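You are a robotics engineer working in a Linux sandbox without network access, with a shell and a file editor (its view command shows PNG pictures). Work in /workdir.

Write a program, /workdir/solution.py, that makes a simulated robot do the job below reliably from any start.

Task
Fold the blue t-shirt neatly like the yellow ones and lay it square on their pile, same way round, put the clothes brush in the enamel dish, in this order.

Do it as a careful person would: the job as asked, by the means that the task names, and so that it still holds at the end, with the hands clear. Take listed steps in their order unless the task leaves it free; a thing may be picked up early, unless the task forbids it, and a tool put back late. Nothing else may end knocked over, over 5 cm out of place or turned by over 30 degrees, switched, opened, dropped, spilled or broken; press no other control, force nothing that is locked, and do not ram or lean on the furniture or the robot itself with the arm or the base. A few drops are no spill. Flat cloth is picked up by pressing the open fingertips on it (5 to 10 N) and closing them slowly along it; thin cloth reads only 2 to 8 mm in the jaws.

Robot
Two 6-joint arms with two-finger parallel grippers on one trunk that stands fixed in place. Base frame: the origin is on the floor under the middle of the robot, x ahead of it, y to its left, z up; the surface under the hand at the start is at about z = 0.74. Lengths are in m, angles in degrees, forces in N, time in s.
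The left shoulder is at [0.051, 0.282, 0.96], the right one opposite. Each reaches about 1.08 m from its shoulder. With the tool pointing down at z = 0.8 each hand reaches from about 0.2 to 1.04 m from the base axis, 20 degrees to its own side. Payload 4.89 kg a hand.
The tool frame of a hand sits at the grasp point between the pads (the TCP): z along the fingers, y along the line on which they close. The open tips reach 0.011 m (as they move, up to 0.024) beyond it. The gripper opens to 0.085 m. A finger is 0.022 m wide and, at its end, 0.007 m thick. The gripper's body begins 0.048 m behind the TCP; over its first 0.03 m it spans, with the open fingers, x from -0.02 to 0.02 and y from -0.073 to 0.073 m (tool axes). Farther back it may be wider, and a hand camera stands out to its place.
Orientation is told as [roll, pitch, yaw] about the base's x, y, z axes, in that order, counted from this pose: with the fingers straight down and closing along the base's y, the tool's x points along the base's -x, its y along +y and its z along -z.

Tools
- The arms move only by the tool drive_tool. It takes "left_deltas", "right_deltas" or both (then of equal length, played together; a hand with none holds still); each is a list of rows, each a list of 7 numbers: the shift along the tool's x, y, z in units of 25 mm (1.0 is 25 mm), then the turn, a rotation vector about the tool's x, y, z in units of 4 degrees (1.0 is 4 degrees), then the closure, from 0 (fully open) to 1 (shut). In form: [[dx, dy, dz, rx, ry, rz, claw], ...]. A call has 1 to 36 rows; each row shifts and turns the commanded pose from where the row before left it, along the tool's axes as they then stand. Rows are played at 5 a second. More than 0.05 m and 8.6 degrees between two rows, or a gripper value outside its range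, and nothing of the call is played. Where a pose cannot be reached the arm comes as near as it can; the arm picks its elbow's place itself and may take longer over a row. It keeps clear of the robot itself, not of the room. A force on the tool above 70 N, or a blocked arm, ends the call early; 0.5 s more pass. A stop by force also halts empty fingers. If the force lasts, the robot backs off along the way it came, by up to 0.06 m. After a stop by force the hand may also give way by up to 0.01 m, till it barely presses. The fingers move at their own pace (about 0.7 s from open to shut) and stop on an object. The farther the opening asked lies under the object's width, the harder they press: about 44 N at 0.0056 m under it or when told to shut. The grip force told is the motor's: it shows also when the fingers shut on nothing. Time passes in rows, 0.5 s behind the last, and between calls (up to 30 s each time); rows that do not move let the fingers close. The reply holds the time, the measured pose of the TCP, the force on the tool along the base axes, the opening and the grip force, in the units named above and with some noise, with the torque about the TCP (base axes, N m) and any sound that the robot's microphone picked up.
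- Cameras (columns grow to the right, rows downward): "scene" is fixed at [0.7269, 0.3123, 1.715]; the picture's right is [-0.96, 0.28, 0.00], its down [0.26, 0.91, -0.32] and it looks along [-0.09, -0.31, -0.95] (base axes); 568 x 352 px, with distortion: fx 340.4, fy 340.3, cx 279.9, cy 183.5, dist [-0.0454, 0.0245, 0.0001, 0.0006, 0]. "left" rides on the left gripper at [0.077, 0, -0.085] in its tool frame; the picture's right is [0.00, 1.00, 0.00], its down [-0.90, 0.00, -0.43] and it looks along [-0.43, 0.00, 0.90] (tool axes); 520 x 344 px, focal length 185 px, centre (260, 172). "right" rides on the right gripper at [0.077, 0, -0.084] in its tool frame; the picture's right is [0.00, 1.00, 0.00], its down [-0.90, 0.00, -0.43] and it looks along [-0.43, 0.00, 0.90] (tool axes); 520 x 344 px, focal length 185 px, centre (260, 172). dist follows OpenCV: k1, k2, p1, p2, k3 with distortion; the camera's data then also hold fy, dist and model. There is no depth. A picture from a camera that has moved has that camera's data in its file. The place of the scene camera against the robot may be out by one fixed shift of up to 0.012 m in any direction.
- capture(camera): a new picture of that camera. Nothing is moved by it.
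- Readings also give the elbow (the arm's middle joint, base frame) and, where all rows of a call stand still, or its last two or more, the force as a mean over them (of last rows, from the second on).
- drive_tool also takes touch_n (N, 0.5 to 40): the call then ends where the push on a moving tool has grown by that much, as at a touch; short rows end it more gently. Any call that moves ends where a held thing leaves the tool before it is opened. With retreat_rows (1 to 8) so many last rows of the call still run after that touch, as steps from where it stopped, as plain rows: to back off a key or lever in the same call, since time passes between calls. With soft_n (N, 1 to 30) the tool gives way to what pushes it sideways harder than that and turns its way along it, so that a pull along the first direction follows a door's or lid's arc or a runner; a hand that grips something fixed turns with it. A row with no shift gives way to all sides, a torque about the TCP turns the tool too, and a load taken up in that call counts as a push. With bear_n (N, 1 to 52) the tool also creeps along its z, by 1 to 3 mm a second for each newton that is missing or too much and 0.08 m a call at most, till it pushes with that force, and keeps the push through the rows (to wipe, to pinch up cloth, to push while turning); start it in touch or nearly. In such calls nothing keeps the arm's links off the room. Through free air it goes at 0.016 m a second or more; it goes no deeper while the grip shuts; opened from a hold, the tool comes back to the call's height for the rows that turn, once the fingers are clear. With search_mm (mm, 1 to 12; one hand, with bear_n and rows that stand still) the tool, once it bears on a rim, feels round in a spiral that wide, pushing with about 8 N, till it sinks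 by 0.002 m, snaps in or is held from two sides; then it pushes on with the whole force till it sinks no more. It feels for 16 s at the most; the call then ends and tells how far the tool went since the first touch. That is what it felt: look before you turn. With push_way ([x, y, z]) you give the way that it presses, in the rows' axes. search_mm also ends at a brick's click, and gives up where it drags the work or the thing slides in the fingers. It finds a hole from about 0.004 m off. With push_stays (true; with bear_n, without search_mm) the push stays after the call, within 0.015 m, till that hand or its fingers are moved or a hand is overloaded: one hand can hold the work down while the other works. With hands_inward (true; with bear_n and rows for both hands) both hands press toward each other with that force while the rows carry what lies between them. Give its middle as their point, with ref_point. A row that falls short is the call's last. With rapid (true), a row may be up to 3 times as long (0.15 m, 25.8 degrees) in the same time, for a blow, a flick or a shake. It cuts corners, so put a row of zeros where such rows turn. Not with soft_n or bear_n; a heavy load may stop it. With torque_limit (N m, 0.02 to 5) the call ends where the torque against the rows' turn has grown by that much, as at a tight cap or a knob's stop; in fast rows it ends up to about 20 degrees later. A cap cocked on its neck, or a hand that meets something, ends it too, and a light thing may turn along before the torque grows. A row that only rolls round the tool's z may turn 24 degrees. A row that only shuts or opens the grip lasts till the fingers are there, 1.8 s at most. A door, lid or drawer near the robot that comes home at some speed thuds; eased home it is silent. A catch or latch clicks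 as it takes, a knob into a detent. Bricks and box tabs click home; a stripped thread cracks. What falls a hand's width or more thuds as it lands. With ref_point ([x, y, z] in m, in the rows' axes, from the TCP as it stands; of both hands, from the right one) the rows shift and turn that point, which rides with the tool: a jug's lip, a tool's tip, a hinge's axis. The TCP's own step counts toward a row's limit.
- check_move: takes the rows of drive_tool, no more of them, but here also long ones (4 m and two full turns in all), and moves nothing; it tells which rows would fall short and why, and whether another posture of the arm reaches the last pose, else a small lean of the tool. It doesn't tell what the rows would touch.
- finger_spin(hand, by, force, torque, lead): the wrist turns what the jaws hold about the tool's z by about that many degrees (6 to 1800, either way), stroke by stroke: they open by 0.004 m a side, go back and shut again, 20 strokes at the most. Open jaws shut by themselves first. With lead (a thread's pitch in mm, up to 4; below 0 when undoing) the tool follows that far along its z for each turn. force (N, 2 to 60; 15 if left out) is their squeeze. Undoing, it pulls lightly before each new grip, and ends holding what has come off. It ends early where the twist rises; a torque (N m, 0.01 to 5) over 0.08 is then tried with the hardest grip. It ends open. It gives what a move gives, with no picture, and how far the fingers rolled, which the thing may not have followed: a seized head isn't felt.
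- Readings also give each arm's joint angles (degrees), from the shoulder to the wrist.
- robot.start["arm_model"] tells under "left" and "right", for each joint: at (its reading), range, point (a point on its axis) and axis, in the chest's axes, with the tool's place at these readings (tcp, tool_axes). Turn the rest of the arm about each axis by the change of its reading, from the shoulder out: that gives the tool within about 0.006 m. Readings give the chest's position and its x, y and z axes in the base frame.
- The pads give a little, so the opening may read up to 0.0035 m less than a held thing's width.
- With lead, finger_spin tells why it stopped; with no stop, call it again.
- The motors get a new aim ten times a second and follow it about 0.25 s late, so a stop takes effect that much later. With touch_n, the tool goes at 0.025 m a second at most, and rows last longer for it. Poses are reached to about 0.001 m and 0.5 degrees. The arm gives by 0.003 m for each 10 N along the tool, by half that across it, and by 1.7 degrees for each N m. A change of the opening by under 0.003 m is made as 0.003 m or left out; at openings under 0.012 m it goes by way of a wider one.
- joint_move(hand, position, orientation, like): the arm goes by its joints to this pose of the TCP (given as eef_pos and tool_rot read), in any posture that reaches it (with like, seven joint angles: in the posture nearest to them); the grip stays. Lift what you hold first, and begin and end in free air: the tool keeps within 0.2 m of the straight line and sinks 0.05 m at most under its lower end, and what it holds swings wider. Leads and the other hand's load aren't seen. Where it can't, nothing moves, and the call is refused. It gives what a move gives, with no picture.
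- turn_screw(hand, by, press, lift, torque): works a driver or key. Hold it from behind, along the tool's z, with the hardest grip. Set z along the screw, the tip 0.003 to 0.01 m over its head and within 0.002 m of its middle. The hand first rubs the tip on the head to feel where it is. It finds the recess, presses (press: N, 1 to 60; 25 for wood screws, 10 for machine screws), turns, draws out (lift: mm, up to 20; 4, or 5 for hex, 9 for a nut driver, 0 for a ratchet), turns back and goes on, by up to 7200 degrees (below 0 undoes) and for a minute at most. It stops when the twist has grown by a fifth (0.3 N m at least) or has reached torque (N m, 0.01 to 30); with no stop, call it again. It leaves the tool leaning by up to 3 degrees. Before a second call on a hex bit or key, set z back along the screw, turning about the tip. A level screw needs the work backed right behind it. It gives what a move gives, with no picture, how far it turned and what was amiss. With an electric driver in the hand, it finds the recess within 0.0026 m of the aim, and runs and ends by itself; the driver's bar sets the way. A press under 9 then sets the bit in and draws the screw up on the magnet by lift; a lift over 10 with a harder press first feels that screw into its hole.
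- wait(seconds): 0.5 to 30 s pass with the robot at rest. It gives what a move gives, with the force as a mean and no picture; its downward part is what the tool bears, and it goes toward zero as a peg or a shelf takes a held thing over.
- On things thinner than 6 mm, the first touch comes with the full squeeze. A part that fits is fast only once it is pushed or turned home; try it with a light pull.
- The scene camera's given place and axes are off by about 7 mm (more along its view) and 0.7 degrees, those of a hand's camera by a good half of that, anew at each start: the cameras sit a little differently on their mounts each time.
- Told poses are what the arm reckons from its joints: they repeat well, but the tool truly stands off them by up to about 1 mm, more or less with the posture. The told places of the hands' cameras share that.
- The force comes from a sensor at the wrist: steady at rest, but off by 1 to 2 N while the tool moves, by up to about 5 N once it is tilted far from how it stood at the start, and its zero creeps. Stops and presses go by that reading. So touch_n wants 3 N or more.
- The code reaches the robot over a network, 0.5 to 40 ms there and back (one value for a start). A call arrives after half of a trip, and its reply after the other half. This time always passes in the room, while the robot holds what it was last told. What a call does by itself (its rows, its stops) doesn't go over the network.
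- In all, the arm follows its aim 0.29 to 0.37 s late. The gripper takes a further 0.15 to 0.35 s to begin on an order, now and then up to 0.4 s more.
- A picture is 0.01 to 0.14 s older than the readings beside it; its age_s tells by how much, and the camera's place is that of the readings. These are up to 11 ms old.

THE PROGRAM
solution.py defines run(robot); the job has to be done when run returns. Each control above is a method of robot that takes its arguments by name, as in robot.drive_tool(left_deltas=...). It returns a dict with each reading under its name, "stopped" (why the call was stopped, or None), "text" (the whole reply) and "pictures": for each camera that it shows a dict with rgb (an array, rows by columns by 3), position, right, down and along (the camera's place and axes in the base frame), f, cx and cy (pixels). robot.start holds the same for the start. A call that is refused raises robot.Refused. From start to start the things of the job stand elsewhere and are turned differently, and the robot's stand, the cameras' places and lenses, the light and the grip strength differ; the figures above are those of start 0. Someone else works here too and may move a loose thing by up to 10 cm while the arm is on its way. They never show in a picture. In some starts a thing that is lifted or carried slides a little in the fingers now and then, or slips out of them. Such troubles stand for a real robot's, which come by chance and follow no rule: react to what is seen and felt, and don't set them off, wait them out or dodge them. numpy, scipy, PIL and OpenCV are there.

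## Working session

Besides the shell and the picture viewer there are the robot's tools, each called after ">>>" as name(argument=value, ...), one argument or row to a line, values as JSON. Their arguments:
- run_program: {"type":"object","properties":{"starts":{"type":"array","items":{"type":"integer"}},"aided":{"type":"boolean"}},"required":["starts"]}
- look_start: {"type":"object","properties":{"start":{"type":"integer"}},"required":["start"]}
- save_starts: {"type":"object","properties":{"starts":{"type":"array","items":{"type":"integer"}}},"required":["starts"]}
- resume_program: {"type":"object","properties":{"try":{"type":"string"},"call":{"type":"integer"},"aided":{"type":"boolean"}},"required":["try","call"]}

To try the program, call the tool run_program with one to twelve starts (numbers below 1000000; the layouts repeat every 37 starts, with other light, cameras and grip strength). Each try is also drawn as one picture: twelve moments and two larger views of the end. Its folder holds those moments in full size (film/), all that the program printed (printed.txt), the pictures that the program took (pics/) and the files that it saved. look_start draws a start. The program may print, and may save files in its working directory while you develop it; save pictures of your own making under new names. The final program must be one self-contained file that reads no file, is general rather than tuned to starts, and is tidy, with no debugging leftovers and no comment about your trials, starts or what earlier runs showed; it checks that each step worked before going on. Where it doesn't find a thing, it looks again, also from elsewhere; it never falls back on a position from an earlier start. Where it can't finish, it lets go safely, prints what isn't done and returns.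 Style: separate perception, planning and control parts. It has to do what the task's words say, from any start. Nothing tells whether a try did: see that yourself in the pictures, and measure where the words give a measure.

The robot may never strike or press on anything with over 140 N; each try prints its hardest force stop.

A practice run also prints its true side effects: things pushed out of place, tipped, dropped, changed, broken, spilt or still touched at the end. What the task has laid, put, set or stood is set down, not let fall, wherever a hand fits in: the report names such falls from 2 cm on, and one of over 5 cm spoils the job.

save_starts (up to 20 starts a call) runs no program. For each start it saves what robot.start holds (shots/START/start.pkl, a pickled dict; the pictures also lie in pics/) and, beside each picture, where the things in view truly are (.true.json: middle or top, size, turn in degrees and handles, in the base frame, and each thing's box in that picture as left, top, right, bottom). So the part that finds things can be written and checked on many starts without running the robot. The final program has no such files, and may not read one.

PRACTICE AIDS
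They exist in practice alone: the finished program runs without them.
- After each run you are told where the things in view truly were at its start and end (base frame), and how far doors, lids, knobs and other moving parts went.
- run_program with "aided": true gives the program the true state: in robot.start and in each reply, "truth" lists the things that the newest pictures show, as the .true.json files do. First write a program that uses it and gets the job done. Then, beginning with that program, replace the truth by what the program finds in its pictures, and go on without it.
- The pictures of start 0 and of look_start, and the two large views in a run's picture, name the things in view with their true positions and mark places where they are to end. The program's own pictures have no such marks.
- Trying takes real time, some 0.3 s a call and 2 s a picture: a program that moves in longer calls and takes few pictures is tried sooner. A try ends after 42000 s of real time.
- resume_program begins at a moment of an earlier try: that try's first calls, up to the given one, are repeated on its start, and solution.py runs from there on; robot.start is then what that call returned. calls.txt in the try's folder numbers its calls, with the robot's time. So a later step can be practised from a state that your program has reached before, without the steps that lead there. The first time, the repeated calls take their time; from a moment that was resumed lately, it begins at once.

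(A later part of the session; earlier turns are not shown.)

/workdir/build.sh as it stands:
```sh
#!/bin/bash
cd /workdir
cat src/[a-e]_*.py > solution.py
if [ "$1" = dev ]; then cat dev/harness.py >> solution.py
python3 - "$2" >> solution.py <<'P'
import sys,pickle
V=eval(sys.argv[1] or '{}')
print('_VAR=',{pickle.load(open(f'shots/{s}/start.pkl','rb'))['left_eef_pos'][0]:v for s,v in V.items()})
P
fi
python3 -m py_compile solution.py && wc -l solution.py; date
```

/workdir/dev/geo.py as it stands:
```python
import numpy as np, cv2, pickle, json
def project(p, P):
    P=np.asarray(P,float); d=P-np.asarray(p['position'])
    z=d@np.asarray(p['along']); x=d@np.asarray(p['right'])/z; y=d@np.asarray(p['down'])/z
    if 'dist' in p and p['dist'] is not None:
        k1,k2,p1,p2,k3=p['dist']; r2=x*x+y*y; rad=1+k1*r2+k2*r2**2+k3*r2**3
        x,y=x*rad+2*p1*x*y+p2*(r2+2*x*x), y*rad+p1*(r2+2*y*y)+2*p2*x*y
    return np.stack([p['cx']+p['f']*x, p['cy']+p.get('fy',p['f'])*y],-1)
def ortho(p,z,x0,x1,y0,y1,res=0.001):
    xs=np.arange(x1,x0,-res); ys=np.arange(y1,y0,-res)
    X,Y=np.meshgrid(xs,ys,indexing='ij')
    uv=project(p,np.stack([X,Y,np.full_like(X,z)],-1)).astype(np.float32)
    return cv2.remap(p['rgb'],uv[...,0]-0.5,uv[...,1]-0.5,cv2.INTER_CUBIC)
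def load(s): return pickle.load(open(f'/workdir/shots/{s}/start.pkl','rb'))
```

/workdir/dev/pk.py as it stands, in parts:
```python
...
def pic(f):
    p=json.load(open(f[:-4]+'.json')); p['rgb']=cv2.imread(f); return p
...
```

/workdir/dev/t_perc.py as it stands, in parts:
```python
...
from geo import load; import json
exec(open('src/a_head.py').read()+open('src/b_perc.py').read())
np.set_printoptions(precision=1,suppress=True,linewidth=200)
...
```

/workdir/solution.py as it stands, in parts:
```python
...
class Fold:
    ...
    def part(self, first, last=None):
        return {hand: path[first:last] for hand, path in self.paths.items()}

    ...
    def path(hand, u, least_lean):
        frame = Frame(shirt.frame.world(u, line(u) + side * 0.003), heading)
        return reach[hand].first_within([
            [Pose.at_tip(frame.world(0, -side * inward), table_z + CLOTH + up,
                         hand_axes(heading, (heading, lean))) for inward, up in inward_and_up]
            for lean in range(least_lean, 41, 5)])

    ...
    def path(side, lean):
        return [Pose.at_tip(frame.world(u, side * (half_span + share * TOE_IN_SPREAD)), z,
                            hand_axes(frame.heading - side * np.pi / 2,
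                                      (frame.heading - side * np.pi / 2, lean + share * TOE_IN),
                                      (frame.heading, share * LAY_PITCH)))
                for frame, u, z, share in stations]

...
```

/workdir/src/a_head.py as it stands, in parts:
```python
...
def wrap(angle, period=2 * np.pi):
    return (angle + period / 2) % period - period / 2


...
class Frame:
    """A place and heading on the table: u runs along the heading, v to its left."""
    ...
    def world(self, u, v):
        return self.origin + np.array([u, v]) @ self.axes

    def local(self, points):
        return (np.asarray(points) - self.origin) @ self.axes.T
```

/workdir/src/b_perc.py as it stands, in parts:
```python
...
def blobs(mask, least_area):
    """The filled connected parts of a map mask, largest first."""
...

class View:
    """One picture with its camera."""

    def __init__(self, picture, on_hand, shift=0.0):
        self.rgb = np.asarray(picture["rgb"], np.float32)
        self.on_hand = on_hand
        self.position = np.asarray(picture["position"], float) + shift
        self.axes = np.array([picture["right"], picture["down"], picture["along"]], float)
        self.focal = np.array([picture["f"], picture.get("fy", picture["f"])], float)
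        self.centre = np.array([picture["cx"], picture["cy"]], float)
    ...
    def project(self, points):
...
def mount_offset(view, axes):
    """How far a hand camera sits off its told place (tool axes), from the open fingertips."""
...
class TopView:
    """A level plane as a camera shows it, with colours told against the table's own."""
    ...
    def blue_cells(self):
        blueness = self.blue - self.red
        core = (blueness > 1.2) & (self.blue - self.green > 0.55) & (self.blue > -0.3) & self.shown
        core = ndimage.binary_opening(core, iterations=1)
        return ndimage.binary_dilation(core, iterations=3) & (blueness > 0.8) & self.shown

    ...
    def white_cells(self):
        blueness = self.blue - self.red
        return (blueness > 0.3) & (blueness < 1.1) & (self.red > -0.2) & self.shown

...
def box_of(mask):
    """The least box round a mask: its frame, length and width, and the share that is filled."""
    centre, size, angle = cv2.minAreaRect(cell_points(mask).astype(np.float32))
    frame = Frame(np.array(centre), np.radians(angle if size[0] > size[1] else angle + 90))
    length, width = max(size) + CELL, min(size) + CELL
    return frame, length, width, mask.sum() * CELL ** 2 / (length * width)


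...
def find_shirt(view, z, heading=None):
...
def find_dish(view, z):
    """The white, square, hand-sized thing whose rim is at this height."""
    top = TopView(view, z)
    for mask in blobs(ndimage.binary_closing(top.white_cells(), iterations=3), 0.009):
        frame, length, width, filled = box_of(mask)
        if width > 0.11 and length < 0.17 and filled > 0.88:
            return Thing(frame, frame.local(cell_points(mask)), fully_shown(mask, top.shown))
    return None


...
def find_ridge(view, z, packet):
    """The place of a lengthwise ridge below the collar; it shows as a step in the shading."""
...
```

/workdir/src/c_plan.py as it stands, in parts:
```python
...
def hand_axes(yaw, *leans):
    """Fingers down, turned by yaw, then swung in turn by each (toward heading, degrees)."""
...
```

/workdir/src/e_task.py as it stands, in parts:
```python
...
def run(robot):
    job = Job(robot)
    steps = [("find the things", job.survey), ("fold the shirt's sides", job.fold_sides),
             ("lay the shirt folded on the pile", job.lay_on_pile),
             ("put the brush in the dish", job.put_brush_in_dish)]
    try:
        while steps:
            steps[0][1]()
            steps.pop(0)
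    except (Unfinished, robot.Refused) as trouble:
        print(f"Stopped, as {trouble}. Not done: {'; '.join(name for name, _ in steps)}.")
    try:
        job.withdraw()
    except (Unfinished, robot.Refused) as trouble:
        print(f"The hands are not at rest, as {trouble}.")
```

View /workdir/runs/016_start52/film.png

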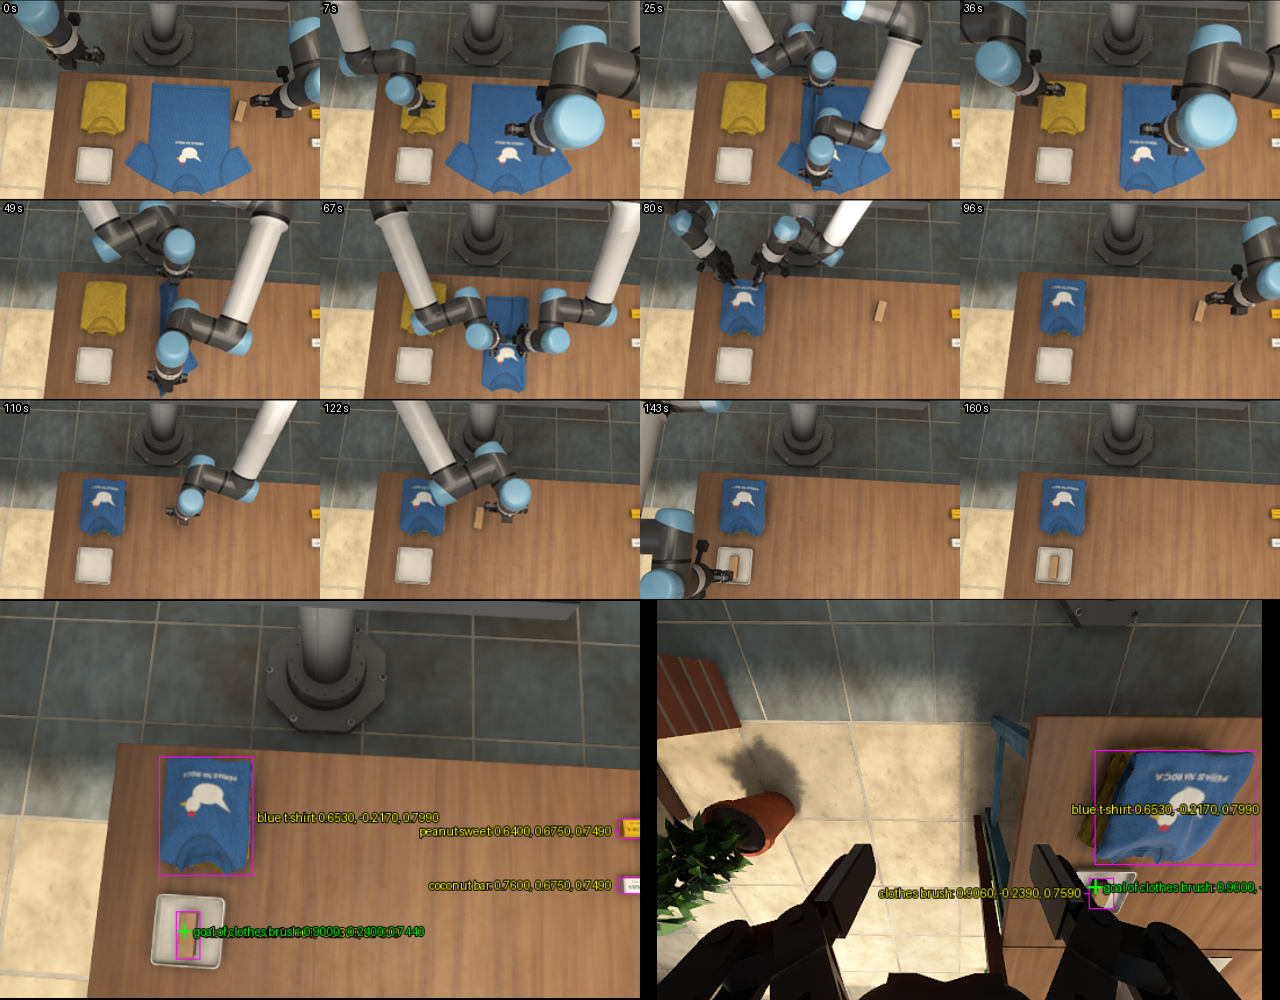

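```bash
cd /workdir && python3 - <<'E'
def sub(path, pairs):
    s=open(path).read()
    for a,b in pairs:
        assert s.count(a)==1,(path,a,s.count(a))
        s=s.replace(a,b)
    open(path,'w').write(s)
sub('src/b_perc.py',[
('''    """The white, square, hand-sized thing whose rim is at this height."""
    top = TopView(view, z)
    for mask in blobs(ndimage.binary_closing(top.white_cells(), iterations=3), 0.009):
        frame, length, width, filled = box_of(mask)
        if width > 0.11 and length < 0.17 and filled > 0.88:
''','''    """The white, square, hand-sized thing whose rim is at this height. The brush may hide a part."""
    top = TopView(view, z)
    for white in blobs(ndimage.binary_closing(top.white_cells(), iterations=3), 0.009):
        mask = convex_hull(white)
        frame, length, width, filled = box_of(mask)
        if width > 0.11 and length < 0.17 and filled > 0.9 and white.sum() > 0.65 * mask.sum():
'''),
('''class View:
''','''def convex_hull(mask):
    cells = mask.astype(np.uint8)
    return cv2.fillConvexPoly(cells, cv2.convexHull(cv2.findNonZero(cells)), 1) > 0


class View:
'''),
])
sub('src/e_task.py',[
('''    except (Unfinished, robot.Refused) as trouble:
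        print(f"Stopped, as {trouble}. Not done: {'; '.join(name for name, _ in steps)}.")
''','''    except Exception as trouble:        # whatever it is, the hands still have to let go safely
        print(f"Stopped: {trouble}. Not done: {'; '.join(name for name, _ in steps)}.")
'''),
('''print(f"The hands are not at rest, as {trouble}.")''','''print(f"The hands are not at rest: {trouble}.")'''),
])
E
./build.sh final
cat > dev/t_dish3.py <<'E'
import sys,json,pickle,numpy as np,cv2
sys.path.insert(0,'.'); import solution as S
found=wrong=notched=notched_found=0
for n in range(37):
    st=pickle.load(open(f'shots/{n}/start.pkl','rb'))
    T=[t for c in('scene','left','right') for t in json.load(open(f'shots/{n}/pics/000_{c}.true.json'))['things'] if 'dish' in t['name']][0]
    c=np.array(T.get('top',T.get('centre'))[:2])
    for cam,p in st['pictures'].items():
        v=S.View(p,cam!='scene'); d=S.find_dish(v,.761)
        if d is None: continue
        if np.linalg.norm(d.middle-c)>.04: wrong+=1; print('wrong',n,cam,d.middle,c); continue
        found+=1
        # paint a brush that reaches over the far rim
        q=v.project(np.array([[*(d.middle+o),.761] for o in([-.025,-.02],[.075,-.02],[.075,.02],[-.025,.02])]))
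        cv2.fillConvexPoly(v.rgb,q.round().astype(np.int32),(150,105,65)); e=S.find_dish(v,.761); notched+=1
        notched_found+= e is not None and np.linalg.norm(e.middle-d.middle)<.006
print(found,wrong,notched,notched_found)
E
python3 dev/t_dish3.py
for a in "0" "19 movebrush slip" "25 tip movedish" "8 movepile moveshirt miss"; do python3 dev/fake.py $a 2>&1 | tail -1 | cut -c1-200; done
python3 -m pyflakes solution.py 2>&1 | head; grep -n '#' solution.py
```

```text
1157 solution.py
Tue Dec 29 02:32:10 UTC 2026
66 0 66 65
0 t 122.2 brush-dish [0.001 0.   ] shirt-pile [ 0.004 -0.   ] unused set()
19 t 139.0 brush-dish [0.002 0.   ] shirt-pile [ 0.002 -0.001] unused set()
25 t 150.6 brush-dish [0.006 0.004] shirt-pile [ 0.003 -0.   ] unused set()
8 t 137.0 brush-dish [0.002 0.   ] shirt-pile [-0. -0.] unused set()
python3.13: No module named pyflakes
18:TABLE_Z = 0.74              # first guess; it is then measured by touch
21:TIP_LENGTH = 0.024          # from the TCP to the tips of nearly shut fingers
60:# ---------------------------------------------------------------------------- perception
465:# ------------------------------------------------------------------------------ planning
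468:CLOTH = 0.002               # height of pressed cloth over what it lies on
469:FOLD_FALL = 0.018           # how far past the fingertips a pinched fold falls when let go
470:SIZE_ALLOWANCE = 0.008      # the rounded edges of a folded shirt that don't show from above
471:GRIP_INSET = 0.057          # from the strip's edge: deep enough to hold the flap's free edge
472:LEAST_HALF_SPAN = 0.03      # keeps the grippers apart when they lean away from each other
473:TOE_IN = 12                 # degrees by which each hand swings its side of the hanging strip inward
474:TOE_IN_SPREAD = 0.004       # meanwhile each hand moves outward, to keep the fold between them taut
475:LAY_PITCH = 30              # degrees by which the fingers point at the collar to lay the shirt
481:    taper: float            # how much nearer to the middle the fold runs at the shoulder
482:    way_down: list          # inward and up from the fold line, as shares of the lift
483:    drag: float             # the fold is drawn this far outward to pull it smooth
486:# The right side (-1) goes first. The left one then has to keep the doubled cloth taut.
625:    # frame, u, height, share of the pitch and the toe-in
655:    # A leaning hand lowers its camera, which has to pass over the pile.
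682:# ------------------------------------------------------------------------------- control
684:FREE_STEP = 0.045           # metres a row
687:GIVE = 0.0003               # metres that the arm yields along the tool for each newton
876:# ---------------------------------------------------------------------------------- task
879:SHIRT_LOOK = 0.39           # heights of the hand over what it looks at
906:    # -- looking
948:    # -- the shirt
1035:    # -- the brush
1129:    # -- the end
1152:    except Exception as trouble:        # whatever it is, the hands still have to let go safely
```

```bash
cd /workdir && python3 - <<'E'
import ast,re
src=open('solution.py').read(); t=ast.parse(src)
names=[n.name for n in ast.walk(t) if isinstance(n,(ast.FunctionDef,ast.ClassDef))]+[n.id for n in ast.walk(t) if isinstance(n,ast.Name) and isinstance(n.ctx,ast.Store)]+[n.attr for n in ast.walk(t) if isinstance(n,ast.Attribute) and isinstance(n.ctx,ast.Store)]
print([n for n in set(names) if len(re.findall(r'\b'+n+r'\b',src))<2])
for f in ast.walk(t):
    if isinstance(f,ast.FunctionDef):
        used={n.id for n in ast.walk(f) if isinstance(n,ast.Name) and isinstance(n.ctx,ast.Load)}
        for a in [a.arg for a in f.args.args]+[n.id for n in ast.walk(f) if isinstance(n,ast.Name) and isinstance(n.ctx,ast.Store)]:
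            if a not in used and a not in('self','_'): print(f.name,a)
E
cp solution.py dev/final_v1.py; md5sum solution.py
```

```text
['run']
2b51f826034102aae537ca66321a3208  solution.py
```

>>> run_program(
  starts=[370,408,446,484,523,562,600,638,678,723,762,810],
)

```text
start 370: the program ran to its end; ended at 151 s after 91 calls; force stops 0; side effects: none; picture: runs/017_start370/film.png
truly, at the start (base frame, m): blue t-shirt middle [0.776, 0.09, 0.742], its own corners (two of the hem, then the upper outer ends) [[0.545, 0.257, 0.742], [0.545, -0.076, 0.742], [0.891, -0.162, 0.743], [0.891, 0.342, 0.743]], the middle of its top edge [0.979, 0.09, 0.742], 100% lying open; clothes brush middle [0.68, 0.33, 0.755], turned -124.0 degrees; enamel dish top [0.9, -0.29, 0.744], turned -90.0 degrees; folded yellow t-shirt middle [0.655, -0.301, 0.771], turned -88.0 degrees; folded yellow t-shirt middle [0.666, -0.308, 0.75], turned -91.0 degrees; enamel dish middle [0.9, -0.29, 0.75], turned -90.0 degrees; coconut bar middle [0.76, 0.625, 0.749], turned -87.0 degrees; peanut sweet middle [0.64, 0.625, 0.749], turned -87.0 degrees
truly, at the end (base frame, m): blue t-shirt middle [0.647, -0.306, 0.799], its own corners (two of the hem, then the upper outer ends) [[0.714, -0.267, 0.788], [0.712, -0.336, 0.803], [0.696, -0.31, 0.793], [0.696, -0.291, 0.801]], the middle of its top edge [0.762, -0.303, 0.783], 28% lying open; clothes brush middle [0.901, -0.291, 0.759], turned -90.0 degrees; enamel dish top [0.9, -0.29, 0.744], turned -90.0 degrees; peanut sweet middle [0.64, 0.625, 0.749], turned -87.0 degrees; coconut bar middle [0.76, 0.625, 0.749], turned -87.0 degrees; folded yellow t-shirt middle [0.655, -0.301, 0.771], turned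 -88.0 degrees; folded yellow t-shirt middle [0.666, -0.308, 0.75], turned -91.0 degrees
truly, parts that move: green mailer right inner wall turns from 90 (shut) to 0 (open) degrees: 0 at the start, 0 to 0 on the way, 0 at the end

start 408: the program ran to its end; ended at 153 s after 91 calls; force stops 0; side effects: none; picture: runs/017_start408/film.png
truly, at the start (base frame, m): blue t-shirt middle [0.776, 0.14, 0.742], its own corners (two of the hem, then the upper outer ends) [[0.545, 0.307, 0.742], [0.545, -0.026, 0.742], [0.891, -0.112, 0.743], [0.891, 0.392, 0.743]], the middle of its top edge [0.979, 0.14, 0.742], 100% lying open; clothes brush middle [0.617, 0.409, 0.755], turned -72.0 degrees; enamel dish top [0.9, -0.24, 0.744], turned -90.0 degrees; folded yellow t-shirt middle [0.662, -0.265, 0.771], turned -84.0 degrees; folded yellow t-shirt middle [0.675, -0.268, 0.75], turned -87.0 degrees; enamel dish middle [0.9, -0.24, 0.75], turned -90.0 degrees; peanut sweet middle [0.64, 0.675, 0.749], turned -87.0 degrees; coconut bar middle [0.76, 0.675, 0.749], turned -87.0 degrees
truly, at the end (base frame, m): blue t-shirt middle [0.656, -0.269, 0.799], its own corners (two of the hem, then the upper outer ends) [[0.724, -0.225, 0.787], [0.717, -0.308, 0.79], [0.708, -0.249, 0.791], [0.722, -0.293, 0.802]], the middle of its top edge [0.775, -0.263, 0.783], 28% lying open; clothes brush middle [0.903, -0.241, 0.759], turned -90.0 degrees; enamel dish top [0.9, -0.24, 0.744], turned -90.0 degrees; peanut sweet middle [0.64, 0.675, 0.749], turned -87.0 degrees; coconut bar middle [0.76, 0.675, 0.749], turned -87.0 degrees; green mailer right inner wall middle [0.661, 0.803, 0.741], turned to 0.0 degrees (shut 90.0, open 0.0); green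 mailer right wall top middle [0.661, 0.835, 0.741], turned to 0.0 degrees (shut 90.0, open 0.0); folded yellow t-shirt middle [0.662, -0.265, 0.771], turned -84.0 degrees; folded yellow t-shirt middle [0.675, -0.268, 0.75], turned -87.0 degrees; green mailer right outer wall middle [0.661, 0.867, 0.741], turned to -0.0 degrees (shut 90.0, open 0.0)
truly, parts that move: green mailer right inner wall turns from 90 (shut) to 0 (open) degrees: 0 at the start, 0 to 0 on the way, 0 at the end; green mailer right wall top turns from 90 (shut) to 0 (open) degrees: 0 at the start, 0 to 0 on the way, 0 at the end; green mailer right outer wall turns from 90 (shut) to 0 (open) degrees: -0 at the start, -0 to -0 on the way, -0 at the end

start 446: the program ran to its end; ended at 150 s after 93 calls; force stops 0; side effects: none; picture: runs/017_start446/film.png
truly, at the start (base frame, m): blue t-shirt middle [0.776, 0.24, 0.742], its own corners (two of the hem, then the upper outer ends) [[0.545, 0.407, 0.742], [0.545, 0.074, 0.742], [0.891, -0.012, 0.743], [0.891, 0.492, 0.743]], the middle of its top edge [0.979, 0.24, 0.742], 100% lying open; clothes brush middle [0.667, 0.588, 0.755], turned -170.0 degrees; enamel dish top [0.9, -0.14, 0.744], turned -90.0 degrees; folded yellow t-shirt middle [0.659, -0.123, 0.771], turned -95.0 degrees; folded yellow t-shirt middle [0.668, -0.136, 0.75], turned -98.0 degrees; peanut sweet middle [0.64, 0.775, 0.749], turned -87.0 degrees
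truly, at the end (base frame, m): blue t-shirt middle [0.651, -0.12, 0.798], its own corners (two of the hem, then the upper outer ends) [[0.744, -0.094, 0.785], [0.715, -0.136, 0.793], [0.697, -0.133, 0.796], [0.674, -0.148, 0.807]], the middle of its top edge [0.764, -0.132, 0.786], 26% lying open; clothes brush middle [0.903, -0.139, 0.759], turned 90.0 degrees; enamel dish top [0.9, -0.14, 0.744], turned -90.0 degrees; peanut sweet middle [0.64, 0.775, 0.749], turned -87.0 degrees; coconut bar middle [0.76, 0.775, 0.749], turned -87.0 degrees
truly, parts that move: green mailer right inner wall turns from 90 (shut) to 0 (open) degrees: 0 at the start, 0 to 0 on the way, 0 at the end; green mailer right wall top turns from 90 (shut) to 0 (open) degrees: 0 at the start, 0 to 0 on the way, 0 at the end; green mailer right outer wall turns from 90 (shut) to 0 (open) degrees: -0 at the start, -0 to -0 on the way, -0 at the end; green mailer right back ear turns from 90 (shut) to 0 (open) degrees: 0 at the start, 0 to 0 on the way, 0 at the end; green mailer right front ear turns from 90 (shut) to 0 (open) degrees: -0 at the start, -0 to -0 on the way, -0 at the end; green mailer right lid wing turns from 90 (shut) to 0 (open) degrees: 0 at the start, 0 to 0 on the way, 0 at the end

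start 484: the program ran to its end; ended at 152 s after 91 calls; force stops 0; side effects: none; picture: runs/017_start484/film.png
truly, at the start (base frame, m): blue t-shirt middle [0.776, 0.24, 0.742], its own corners (two of the hem, then the upper outer ends) [[0.545, 0.407, 0.742], [0.545, 0.074, 0.742], [0.891, -0.012, 0.743], [0.891, 0.492, 0.743]], the middle of its top edge [0.979, 0.24, 0.742], 100% lying open; clothes brush middle [0.625, 0.602, 0.755], turned -161.0 degrees; enamel dish top [0.9, -0.14, 0.744], turned -90.0 degrees; folded yellow t-shirt middle [0.671, -0.134, 0.771], turned -89.0 degrees; folded yellow t-shirt middle [0.682, -0.142, 0.75], turned -92.0 degrees; enamel dish middle [0.9, -0.14, 0.75], turned -90.0 degrees
truly, at the end (base frame, m): blue t-shirt middle [0.659, -0.134, 0.799], its own corners (two of the hem, then the upper outer ends) [[0.727, -0.087, 0.786], [0.719, -0.137, 0.789], [0.701, -0.147, 0.805], [0.704, -0.166, 0.811]], the middle of its top edge [0.77, -0.133, 0.783], 28% lying open; clothes brush middle [0.902, -0.14, 0.759], turned 90.0 degrees; enamel dish top [0.9, -0.14, 0.744], turned -90.0 degrees; peanut sweet middle [0.64, 0.775, 0.749], turned -87.0 degrees; coconut bar middle [0.76, 0.775, 0.749], turned -87.0 degrees
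truly, parts that move: green mailer right inner wall turns from 90 (shut) to 0 (open) degrees: 0 at the start, 0 to 0 on the way, 0 at the end; green mailer right front ear turns from 90 (shut) to 0 (open) degrees: -0 at the start, -0 to -0 on the way, -0 at the end; green mailer right wall top turns from 90 (shut) to 0 (open) degrees: 0 at the start, 0 to 0 on the way, 0 at the end; green mailer right outer wall turns from 90 (shut) to 0 (open) degrees: -0 at the start, -0 to -0 on the way, -0 at the end; green mailer right back ear turns from 90 (shut) to 0 (open) degrees: 0 at the start, 0 to 0 on the way, 0 at the end; green mailer right lid wing turns from 90 (shut) to 0 (open) degrees: 0 at the start, 0 to 0 on the way, 0 at the end

start 523: the program ran to its end; ended at 133 s after 80 calls; force stops 0; side effects: none; picture: runs/017_start523/film.png
truly, at the start (base frame, m): blue t-shirt middle [0.776, 0.09, 0.742], its own corners (two of the hem, then the upper outer ends) [[0.545, 0.257, 0.742], [0.545, -0.076, 0.742], [0.891, -0.162, 0.743], [0.891, 0.342, 0.743]], the middle of its top edge [0.979, 0.09, 0.742], 100% lying open; clothes brush middle [0.599, 0.386, 0.755], turned 178.0 degrees; enamel dish top [0.9, -0.29, 0.744], turned -90.0 degrees; folded yellow t-shirt middle [0.669, -0.281, 0.771], turned -89.0 degrees; folded yellow t-shirt middle [0.68, -0.289, 0.75], turned -92.0 degrees; enamel dish middle [0.9, -0.29, 0.75], turned -90.0 degrees; peanut sweet middle [0.64, 0.625, 0.749], turned -87.0 degrees
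truly, at the end (base frame, m): blue t-shirt middle [0.662, -0.279, 0.796], its own corners (two of the hem, then the upper outer ends) [[0.734, -0.217, 0.789], [0.735, -0.315, 0.79], [0.713, -0.29, 0.784], [0.722, -0.301, 0.799]], the middle of its top edge [0.784, -0.277, 0.783], 30% lying open; clothes brush middle [0.905, -0.292, 0.759], turned 90.0 degrees; enamel dish top [0.9, -0.29, 0.744], turned -90.0 degrees; peanut sweet middle [0.64, 0.625, 0.749], turned -87.0 degrees; coconut bar middle [0.76, 0.625, 0.749], turned -87.0 degrees; green mailer right inner wall middle [0.661, 0.753, 0.741], turned to 0.0 degrees (shut 90.0, open 0.0); green mailer right wall top middle [0.661, 0.785, 0.741], turned to 0.0 degrees (shut 90.0, open 0.0); green mailer right front ear middle [0.579, 0.826, 0.741], turned to -0.0 degrees (shut 90.0, open 0.0); green mailer right outer wall middle [0.661, 0.817, 0.741], turned to -0.0 degrees (shut 90.0, open 0.0); folded yellow t-shirt middle [0.669, -0.281, 0.771], turned -89.0 degrees; folded yellow t-shirt middle [0.68, -0.289, 0.75], turned -92.0 degrees; green mailer right back ear middle [0.742, 0.826, 0.741], turned to 0.0 degrees (shut 90.0, open 0.0)
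truly, parts that move: green mailer right inner wall turns from 90 (shut) to 0 (open) degrees: 0 at the start, 0 to 0 on the way, 0 at the end; green mailer right wall top turns from 90 (shut) to 0 (open) degrees: 0 at the start, 0 to 0 on the way, 0 at the end; green mailer right front ear turns from 90 (shut) to 0 (open) degrees: -0 at the start, -0 to -0 on the way, -0 at the end; green mailer right outer wall turns from 90 (shut) to 0 (open) degrees: -0 at the start, -0 to -0 on the way, -0 at the end; green mailer right back ear turns from 90 (shut) to 0 (open) degrees: 0 at the start, 0 to 0 on the way, 0 at the end

start 562: the program ran to its end; ended at 153 s after 91 calls; force stops 0; side effects: none; picture: runs/017_start562/film.png
truly, at the start (base frame, m): blue t-shirt middle [0.776, 0.14, 0.742], its own corners (two of the hem, then the upper outer ends) [[0.545, 0.307, 0.742], [0.545, -0.026, 0.742], [0.891, -0.112, 0.743], [0.891, 0.392, 0.743]], the middle of its top edge [0.979, 0.14, 0.742], 100% lying open; clothes brush middle [0.76, 0.434, 0.755], turned 30.0 degrees; enamel dish top [0.9, -0.24, 0.744], turned -90.0 degrees; folded yellow t-shirt middle [0.671, -0.23, 0.771], turned -86.0 degrees; folded yellow t-shirt middle [0.684, -0.234, 0.75], turned -88.0 degrees; peanut sweet middle [0.64, 0.675, 0.749], turned -87.0 degrees; coconut bar middle [0.76, 0.675, 0.749], turned -87.0 degrees; enamel dish middle [0.9, -0.24, 0.75], turned -90.0 degrees; green mailer right inner wall middle [0.661, 0.803, 0.741], turned to 0.0 degrees (shut 90.0, open 0.0)
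truly, at the end (base frame, m): blue t-shirt middle [0.661, -0.232, 0.798], its own corners (two of the hem, then the upper outer ends) [[0.712, -0.174, 0.804], [0.767, -0.26, 0.79], [0.701, -0.226, 0.792], [0.727, -0.232, 0.804]], the middle of its top edge [0.775, -0.231, 0.783], 28% lying open; clothes brush middle [0.9, -0.238, 0.759], turned 90.0 degrees; enamel dish top [0.9, -0.24, 0.744], turned -90.0 degrees; peanut sweet middle [0.64, 0.675, 0.749], turned -87.0 degrees; coconut bar middle [0.76, 0.675, 0.749], turned -87.0 degrees; green mailer right inner wall middle [0.661, 0.803, 0.741], turned to 0.0 degrees (shut 90.0, open 0.0); green mailer right wall top middle [0.661, 0.835, 0.741], turned to 0.0 degrees (shut 90.0, open 0.0); green mailer right front ear middle [0.579, 0.876, 0.741], turned to -0.0 degrees (shut 90.0, open 0.0); green mailer right outer wall middle [0.661, 0.867, 0.741], turned to -0.0 degrees (shut 90.0, open 0.0); folded yellow t-shirt middle [0.671, -0.23, 0.771], turned -86.0 degrees
truly, parts that move: green mailer right inner wall turns from 90 (shut) to 0 (open) degrees: 0 at the start, 0 to 0 on the way, 0 at the end; green mailer right wall top turns from 90 (shut) to 0 (open) degrees: 0 at the start, 0 to 0 on the way, 0 at the end; green mailer right front ear turns from 90 (shut) to 0 (open) degrees: -0 at the start, -0 to -0 on the way, -0 at the end; green mailer right outer wall turns from 90 (shut) to 0 (open) degrees: -0 at the start, -0 to -0 on the way, -0 at the end; green mailer right back ear turns from 90 (shut) to 0 (open) degrees: 0 at the start, 0 to 0 on the way, 0 at the end

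start 600: the program ran to its end; ended at 146 s after 91 calls; force stops 0; side effects: none; picture: runs/017_start600/film.png
truly, at the start (base frame, m): blue t-shirt middle [0.776, 0.14, 0.742], its own corners (two of the hem, then the upper outer ends) [[0.545, 0.307, 0.742], [0.545, -0.026, 0.742], [0.891, -0.112, 0.743], [0.891, 0.392, 0.743]], the middle of its top edge [0.979, 0.14, 0.742], 100% lying open; clothes brush middle [0.675, 0.376, 0.755], turned -144.0 degrees; enamel dish top [0.9, -0.24, 0.744], turned -90.0 degrees; folded yellow t-shirt middle [0.661, -0.239, 0.771], turned -89.0 degrees; folded yellow t-shirt middle [0.671, -0.247, 0.75], turned -92.0 degrees; enamel dish middle [0.9, -0.24, 0.75], turned -90.0 degrees
truly, at the end (base frame, m): blue t-shirt middle [0.656, -0.237, 0.798], its own corners (two of the hem, then the upper outer ends) [[0.741, -0.197, 0.791], [0.745, -0.26, 0.797], [0.704, -0.238, 0.798], [0.719, -0.249, 0.802]], the middle of its top edge [0.765, -0.246, 0.783], 27% lying open; clothes brush middle [0.905, -0.24, 0.759], turned -90.0 degrees; enamel dish top [0.9, -0.24, 0.744], turned -90.0 degrees; peanut sweet middle [0.64, 0.675, 0.749], turned -87.0 degrees; folded yellow t-shirt middle [0.661, -0.239, 0.771], turned -89.0 degrees; folded yellow t-shirt middle [0.671, -0.247, 0.75], turned -92.0 degrees
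truly, parts that move: green mailer right inner wall turns from 90 (shut) to 0 (open) degrees: 0 at the start, 0 to 0 on the way, 0 at the end

start 638: the program ran to its end; ended at 148 s after 91 calls; force stops 0; side effects: none; picture: runs/017_start638/film.png
truly, at the start (base frame, m): blue t-shirt middle [0.776, 0.14, 0.742], its own corners (two of the hem, then the upper outer ends) [[0.545, 0.307, 0.742], [0.545, -0.026, 0.742], [0.891, -0.112, 0.743], [0.891, 0.392, 0.743]], the middle of its top edge [0.979, 0.14, 0.742], 100% lying open; clothes brush middle [0.775, 0.444, 0.755], turned -87.0 degrees; enamel dish top [0.9, -0.24, 0.744], turned -90.0 degrees; folded yellow t-shirt middle [0.664, -0.226, 0.771], turned -84.0 degrees; folded yellow t-shirt middle [0.678, -0.229, 0.75], turned -87.0 degrees; peanut sweet middle [0.64, 0.675, 0.749], turned -87.0 degrees; coconut bar middle [0.76, 0.675, 0.749], turned -87.0 degrees
truly, at the end (base frame, m): blue t-shirt middle [0.653, -0.224, 0.796], its own corners (two of the hem, then the upper outer ends) [[0.724, -0.166, 0.795], [0.739, -0.235, 0.789], [0.699, -0.211, 0.791], [0.71, -0.249, 0.806]], the middle of its top edge [0.768, -0.215, 0.783], 29% lying open; clothes brush middle [0.9, -0.237, 0.759], turned -90.0 degrees; enamel dish top [0.9, -0.24, 0.744], turned -90.0 degrees; peanut sweet middle [0.64, 0.675, 0.749], turned -87.0 degrees; coconut bar middle [0.76, 0.675, 0.749], turned -87.0 degrees; folded yellow t-shirt middle [0.664, -0.226, 0.771], turned -84.0 degrees
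truly, parts that move: green mailer right inner wall turns from 90 (shut) to 0 (open) degrees: 0 at the start, 0 to 0 on the way, 0 at the end; green mailer right wall top turns from 90 (shut) to 0 (open) degrees: 0 at the start, 0 to 0 on the way, 0 at the end; green mailer right back ear turns from 90 (shut) to 0 (open) degrees: 0 at the start, 0 to 0 on the way, 0 at the end; green mailer right outer wall turns from 90 (shut) to 0 (open) degrees: -0 at the start, -0 to -0 on the way, -0 at the end

start 678: the program ran to its end; ended at 129 s after 80 calls; force stops 0; side effects: none; picture: runs/017_start678/film.png
truly, at the start (base frame, m): blue t-shirt middle [0.776, 0.09, 0.742], its own corners (two of the hem, then the upper outer ends) [[0.545, 0.257, 0.742], [0.545, -0.076, 0.742], [0.891, -0.162, 0.743], [0.891, 0.342, 0.743]], the middle of its top edge [0.979, 0.09, 0.742], 100% lying open; clothes brush middle [0.61, 0.324, 0.755], turned -70.0 degrees; enamel dish top [0.9, -0.29, 0.744], turned -90.0 degrees; folded yellow t-shirt middle [0.649, -0.225, 0.771], turned -87.0 degrees; folded yellow t-shirt middle [0.661, -0.231, 0.75], turned -89.0 degrees; enamel dish middle [0.9, -0.29, 0.75], turned -90.0 degrees; peanut sweet middle [0.64, 0.625, 0.749], turned -87.0 degrees
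truly, at the end (base frame, m): blue t-shirt middle [0.639, -0.225, 0.798], its own corners (two of the hem, then the upper outer ends) [[0.7, -0.168, 0.787], [0.708, -0.258, 0.787], [0.682, -0.249, 0.796], [0.708, -0.244, 0.801]], the middle of its top edge [0.755, -0.219, 0.789], 29% lying open; clothes brush middle [0.904, -0.291, 0.759], turned -90.0 degrees; enamel dish top [0.9, -0.29, 0.744], turned -90.0 degrees; peanut sweet middle [0.64, 0.625, 0.749], turned -87.0 degrees; coconut bar middle [0.76, 0.625, 0.749], turned -87.0 degrees; green mailer right inner wall middle [0.661, 0.753, 0.741], turned to 0.0 degrees (shut 90.0, open 0.0); green mailer right wall top middle [0.661, 0.785, 0.741], turned to 0.0 degrees (shut 90.0, open 0.0); green mailer right outer wall middle [0.661, 0.817, 0.741], turned to -0.0 degrees (shut 90.0, open 0.0); green mailer right back ear middle [0.742, 0.826, 0.741], turned to 0.0 degrees (shut 90.0, open 0.0); folded yellow t-shirt middle [0.649, -0.225, 0.771], turned -87.0 degrees
truly, parts that move: green mailer right inner wall turns from 90 (shut) to 0 (open) degrees: 0 at the start, 0 to 0 on the way, 0 at the end; green mailer right wall top turns from 90 (shut) to 0 (open) degrees: 0 at the start, 0 to 0 on the way, 0 at the end; green mailer right outer wall turns from 90 (shut) to 0 (open) degrees: -0 at the start, -0 to -0 on the way, -0 at the end; green mailer right back ear turns from 90 (shut) to 0 (open) degrees: 0 at the start, 0 to 0 on the way, 0 at the end

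start 723: the program ran to its end; ended at 165 s after 100 calls; force stops 0; side effects: none; picture: runs/017_start723/film.png
truly, at the start (base frame, m): blue t-shirt middle [0.776, 0.09, 0.742], its own corners (two of the hem, then the upper outer ends) [[0.545, 0.257, 0.742], [0.545, -0.076, 0.742], [0.891, -0.162, 0.743], [0.891, 0.342, 0.743]], the middle of its top edge [0.979, 0.09, 0.742], 100% lying open; clothes brush middle [0.681, 0.41, 0.755], turned -26.0 degrees; enamel dish top [0.9, -0.29, 0.744], turned -90.0 degrees; folded yellow t-shirt middle [0.66, -0.278, 0.771], turned -91.0 degrees; folded yellow t-shirt middle [0.67, -0.288, 0.75], turned -94.0 degrees; peanut sweet middle [0.64, 0.625, 0.749], turned -87.0 degrees; coconut bar middle [0.76, 0.625, 0.749], turned -87.0 degrees; enamel dish middle [0.9, -0.29, 0.75], turned -90.0 degrees
truly, at the end (base frame, m): blue t-shirt middle [0.648, -0.278, 0.799], its own corners (two of the hem, then the upper outer ends) [[0.721, -0.259, 0.786], [0.709, -0.294, 0.791], [0.679, -0.29, 0.8], [0.681, -0.269, 0.787]], the middle of its top edge [0.757, -0.289, 0.783], 28% lying open; clothes brush middle [0.901, -0.292, 0.759], turned -90.0 degrees; enamel dish top [0.9, -0.29, 0.744], turned -90.0 degrees; peanut sweet middle [0.64, 0.625, 0.749], turned -87.0 degrees; coconut bar middle [0.76, 0.625, 0.749], turned -87.0 degrees; green mailer right inner wall middle [0.661, 0.753, 0.741], turned to 0.0 degrees (shut 90.0, open 0.0); folded yellow t-shirt middle [0.66, -0.278, 0.771], turned -91.0 degrees; folded yellow t-shirt middle [0.67, -0.288, 0.75], turned -94.0 degrees
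truly, parts that move: green mailer right inner wall turns from 90 (shut) to 0 (open) degrees: 0 at the start, 0 to 0 on the way, 0 at the end; green mailer right wall top turns from 90 (shut) to 0 (open) degrees: 0 at the start, 0 to 0 on the way, 0 at the end; green mailer right outer wall turns from 90 (shut) to 0 (open) degrees: -0 at the start, -0 to -0 on the way, -0 at the end; green mailer right back ear turns from 90 (shut) to 0 (open) degrees: 0 at the start, 0 to 0 on the way, 0 at the end; green mailer right front ear turns from 90 (shut) to 0 (open) degrees: -0 at the start, -0 to -0 on the way, -0 at the end

start 762: the program ran to its end; ended at 165 s after 100 calls; force stops 0; side effects: none; picture: runs/017_start762/film.png
truly, at the start (base frame, m): blue t-shirt middle [0.776, 0.09, 0.742], its own corners (two of the hem, then the upper outer ends) [[0.545, 0.257, 0.742], [0.545, -0.076, 0.742], [0.891, -0.162, 0.743], [0.891, 0.342, 0.743]], the middle of its top edge [0.979, 0.09, 0.742], 100% lying open; clothes brush middle [0.821, 0.395, 0.755], turned 46.0 degrees; enamel dish top [0.9, -0.29, 0.744], turned -90.0 degrees; folded yellow t-shirt middle [0.669, -0.242, 0.771], turned -88.0 degrees; folded yellow t-shirt middle [0.679, -0.249, 0.75], turned -91.0 degrees; peanut sweet middle [0.64, 0.625, 0.749], turned -87.0 degrees; enamel dish middle [0.9, -0.29, 0.75], turned -90.0 degrees; green mailer right front ear middle [0.579, 0.826, 0.741], turned to -0.0 degrees (shut 90.0, open 0.0); green mailer right inner wall middle [0.661, 0.753, 0.741], turned to 0.0 degrees (shut 90.0, open 0.0); green mailer right wall top middle [0.661, 0.785, 0.741], turned to 0.0 degrees (shut 90.0, open 0.0); green mailer right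 outer wall middle [0.661, 0.817, 0.741], turned to -0.0 degrees (shut 90.0, open 0.0); green mailer front wall middle [0.578, 0.94, 0.741], turned to 0.0 degrees (shut 90.0, open 0.0)
truly, at the end (base frame, m): blue t-shirt middle [0.658, -0.242, 0.798], its own corners (two of the hem, then the upper outer ends) [[0.724, -0.203, 0.788], [0.739, -0.277, 0.789], [0.711, -0.245, 0.789], [0.708, -0.277, 0.802]], the middle of its top edge [0.775, -0.238, 0.783], 29% lying open; clothes brush middle [0.899, -0.29, 0.759], turned 90.0 degrees; enamel dish top [0.9, -0.29, 0.744], turned -90.0 degrees; peanut sweet middle [0.64, 0.625, 0.749], turned -87.0 degrees; coconut bar middle [0.76, 0.625, 0.749], turned -87.0 degrees; green mailer right inner wall middle [0.661, 0.753, 0.741], turned to 0.0 degrees (shut 90.0, open 0.0); green mailer right wall top middle [0.661, 0.785, 0.741], turned to 0.0 degrees (shut 90.0, open 0.0); green mailer right outer wall middle [0.661, 0.817, 0.741], turned to -0.0 degrees (shut 90.0, open 0.0); green mailer right back ear middle [0.742, 0.826, 0.741], turned to 0.0 degrees (shut 90.0, open 0.0); folded yellow t-shirt middle [0.669, -0.242, 0.771], turned -88.0 degrees; folded yellow t-shirt middle [0.679, -0.249, 0.75], turned -91.0 degrees
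truly, parts that move: green mailer right front ear turns from 90 (shut) to 0 (open) degrees: -0 at the start, -0 to -0 on the way, -0 at the end; green mailer right inner wall turns from 90 (shut) to 0 (open) degrees: 0 at the start, 0 to 0 on the way, 0 at the end; green mailer right wall top turns from 90 (shut) to 0 (open) degrees: 0 at the start, 0 to 0 on the way, 0 at the end; green mailer right outer wall turns from 90 (shut) to 0 (open) degrees: -0 at the start, -0 to -0 on the way, -0 at the end; green mailer front wall turns from 90 (shut) to 0 (open) degrees: 0 at the start, 0 to 0 on the way, 0 at the end; green mailer right back ear turns from 90 (shut) to 0 (open) degrees: 0 at the start, 0 to 0 on the way, 0 at the end; green mailer right lid wing turns from 90 (shut) to 0 (open) degrees: 0 at the start, 0 to 0 on the way, 0 at the end

start 810: the program ran to its end; ended at 152 s after 96 calls; force stops 0; side effects: none; picture: runs/017_start810/film.png
truly, at the start (base frame, m): blue t-shirt middle [0.776, 0.14, 0.742], its own corners (two of the hem, then the upper outer ends) [[0.545, 0.307, 0.742], [0.545, -0.026, 0.742], [0.891, -0.112, 0.743], [0.891, 0.392, 0.743]], the middle of its top edge [0.979, 0.14, 0.742], 100% lying open; clothes brush middle [0.739, 0.465, 0.755], turned -38.0 degrees; enamel dish top [0.9, -0.24, 0.744], turned -90.0 degrees; folded yellow t-shirt middle [0.67, -0.196, 0.771], turned -89.0 degrees; folded yellow t-shirt middle [0.681, -0.204, 0.75], turned -92.0 degrees; peanut sweet middle [0.64, 0.675, 0.749], turned -87.0 degrees
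truly, at the end (base frame, m): blue t-shirt middle [0.656, -0.195, 0.798], its own corners (two of the hem, then the upper outer ends) [[0.72, -0.143, 0.791], [0.736, -0.207, 0.79], [0.694, -0.2, 0.808], [0.729, -0.193, 0.801]], the middle of its top edge [0.761, -0.216, 0.783], 28% lying open; clothes brush middle [0.9, -0.239, 0.759], turned -90.0 degrees; enamel dish top [0.9, -0.24, 0.744], turned -90.0 degrees; peanut sweet middle [0.64, 0.675, 0.749], turned -87.0 degrees; coconut bar middle [0.76, 0.675, 0.749], turned -87.0 degrees; green mailer right inner wall middle [0.661, 0.803, 0.741], turned to 0.0 degrees (shut 90.0, open 0.0); green mailer right wall top middle [0.661, 0.835, 0.741], turned to 0.0 degrees (shut 90.0, open 0.0); green mailer right front ear middle [0.579, 0.876, 0.741], turned to -0.0 degrees (shut 90.0, open 0.0); green mailer right outer wall middle [0.661, 0.867, 0.741], turned to -0.0 degrees (shut 90.0, open 0.0)
truly, parts that move: green mailer right inner wall turns from 90 (shut) to 0 (open) degrees: 0 at the start, 0 to 0 on the way, 0 at the end; green mailer right wall top turns from 90 (shut) to 0 (open) degrees: 0 at the start, 0 to 0 on the way, 0 at the end; green mailer right front ear turns from 90 (shut) to 0 (open) degrees: -0 at the start, -0 to -0 on the way, -0 at the end; green mailer right outer wall turns from 90 (shut) to 0 (open) degrees: -0 at the start, -0 to -0 on the way, -0 at the end; green mailer right back ear turns from 90 (shut) to 0 (open) degrees: 0 at the start, 0 to 0 on the way, 0 at the end; green mailer right lid wing turns from 90 (shut) to 0 (open) degrees: 0 at the start, 0 to 0 on the way, 0 at the end
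```

```bash
cd /workdir; cat > dev/judge.py <<'E'
import sys,glob,re,json,numpy as np,cv2
sys.path.insert(0,'.'); sys.path.insert(0,'dev'); import solution as S
from t_ridge import load
from geo import ortho
from pk import pic
run=sys.argv[1]; ims=[]
for d in sorted(glob.glob(f'runs/{run}_*'),key=lambda d:int(re.findall(r'\d+',d)[-1])):
    n=int(re.findall(r'\d+',d)[-1])
    T=max([t for c in('scene','left','right') for t in json.load(open(f'shots/{n%37}/pics/000_{c}.true.json'))['things'] if 'yellow' in t['name']],key=lambda t:t['centre'][2])
    F=S.Frame(np.array(T['centre'][:2]),np.radians(T['yaw']+90)); offs=[]; last=None
    for f in sorted(glob.glob(d+'/pics/*_right.png')):
        p=load(f)
        if abs(p['position'][2]-1.12)<.02 and abs(p['along'][1])<.1 and np.linalg.norm(np.array(p['position'][:2])+[.08,0]-F.origin)<.04:
            v=S.View(p,True); A=S.hand_axes(0.); o=S.mount_offset(v,A)
            if o is not None: offs.append(o)
            v=S.View(p,True,A@np.median(offs,0) if offs else 0.); g=S.find_shirt(v,.795,F.heading)
            if g and g.length<.3 and np.linalg.norm(g.middle-F.origin)<.06: last=(f,v,g)
    f,v,g=last; P=F.local(g.points); lo,hi=np.percentile(P,[.05,99.95],axis=0); half=np.array([.1145,.0945])
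    over=np.append(-half-lo,hi-half)*1e3; fr,L,W,fill=S.box_of(S.blobs(S.TopView(v,.795).blue_cells(),.012)[0])
    body=lambda side:np.median([ (side*P[abs(P[:,0]-u)<.003,1]).max() for u in np.arange(-.09,.08,.01)])
    stick=max((s*P[:,1]).max()-body(s) for s in(1,-1))
    print(n,'edges off foot/right/collar/left',over.round(0),'size %.0fx%.0f fill %.2f skew %.1f stick %.0f'%(1e3*L,1e3*W,fill,np.degrees(S.wrap(fr.heading-F.heading,np.pi)),1e3*stick),'ridge',S.find_ridge(v,.801,g) is not None,repr(open(d+'/printed.txt').read()[:80]))
    q=pic(f); q['position']=list(v.position); ox,oy=F.origin; o=ortho(q,.795,ox-.16,ox+.16,oy-.16,oy+.16,.0008)[:400,:400].copy()
    for m,col in((0,(0,255,255)),(.025,(0,0,255))):
        C=np.array([F.world(a*(half[0]+m),b*(half[1]+m)) for a,b in((1,1),(1,-1),(-1,-1),(-1,1))])
        cv2.polylines(o,[np.column_stack([(oy+.16-C[:,1])/.0008,(ox+.16-C[:,0])/.0008]).round().astype(np.int32)],True,col,1)
    cv2.putText(o,str(n),(4,20),0,.7,(0,255,255),2); ims.append(o)
while len(ims)%4: ims.append(0*ims[0])
cv2.imwrite('view/m.png',np.vstack([np.hstack(ims[k:k+4]) for k in range(0,len(ims),4)]))
E
python3 dev/judge.py 017
```

```text
370 edges off foot/right/collar/left [-5.  6.  0. -6.] size 226x193 fill 0.91 skew -0.5 stick 3 ridge False ''
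408 edges off foot/right/collar/left [-6. 14.  2. -3.] size 226x192 fill 0.90 skew -6.0 stick 13 ridge False ''
446 edges off foot/right/collar/left [-7. -5.  3. -1.] size 227x182 fill 0.90 skew -2.8 stick 7 ridge False ''
484 edges off foot/right/collar/left [ -3.  -0. -10.   3.] size 221x192 fill 0.87 skew 1.1 stick 7 ridge False ''
523 edges off foot/right/collar/left [ 1.  3. -0. 10.] size 235x202 fill 0.89 skew 3.4 stick 11 ridge False ''
562 edges off foot/right/collar/left [-2.  3. -5. 11.] size 223x206 fill 0.88 skew 4.0 stick 9 ridge False ''
600 edges off foot/right/collar/left [-9.  1. -4.  9.] size 218x202 fill 0.88 skew -1.0 stick 15 ridge False ''
638 edges off foot/right/collar/left [ 0. -5. -8. 14.] size 225x200 fill 0.89 skew 1.1 stick 11 ridge False ''
678 edges off foot/right/collar/left [-4.  3. -2. 10.] size 226x205 fill 0.89 skew 2.2 stick 9 ridge False ''
723 edges off foot/right/collar/left [ -0.  -1. -10.  -2.] size 222x186 fill 0.93 skew 1.0 stick 3 ridge False ''
762 edges off foot/right/collar/left [ 0. -1. -5.  6.] size 227x197 fill 0.90 skew -0.8 stick 5 ridge False ''
810 edges off foot/right/collar/left [  6.   1. -16.  11.] size 224x199 fill 0.89 skew 3.2 stick 9 ridge False ''
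```

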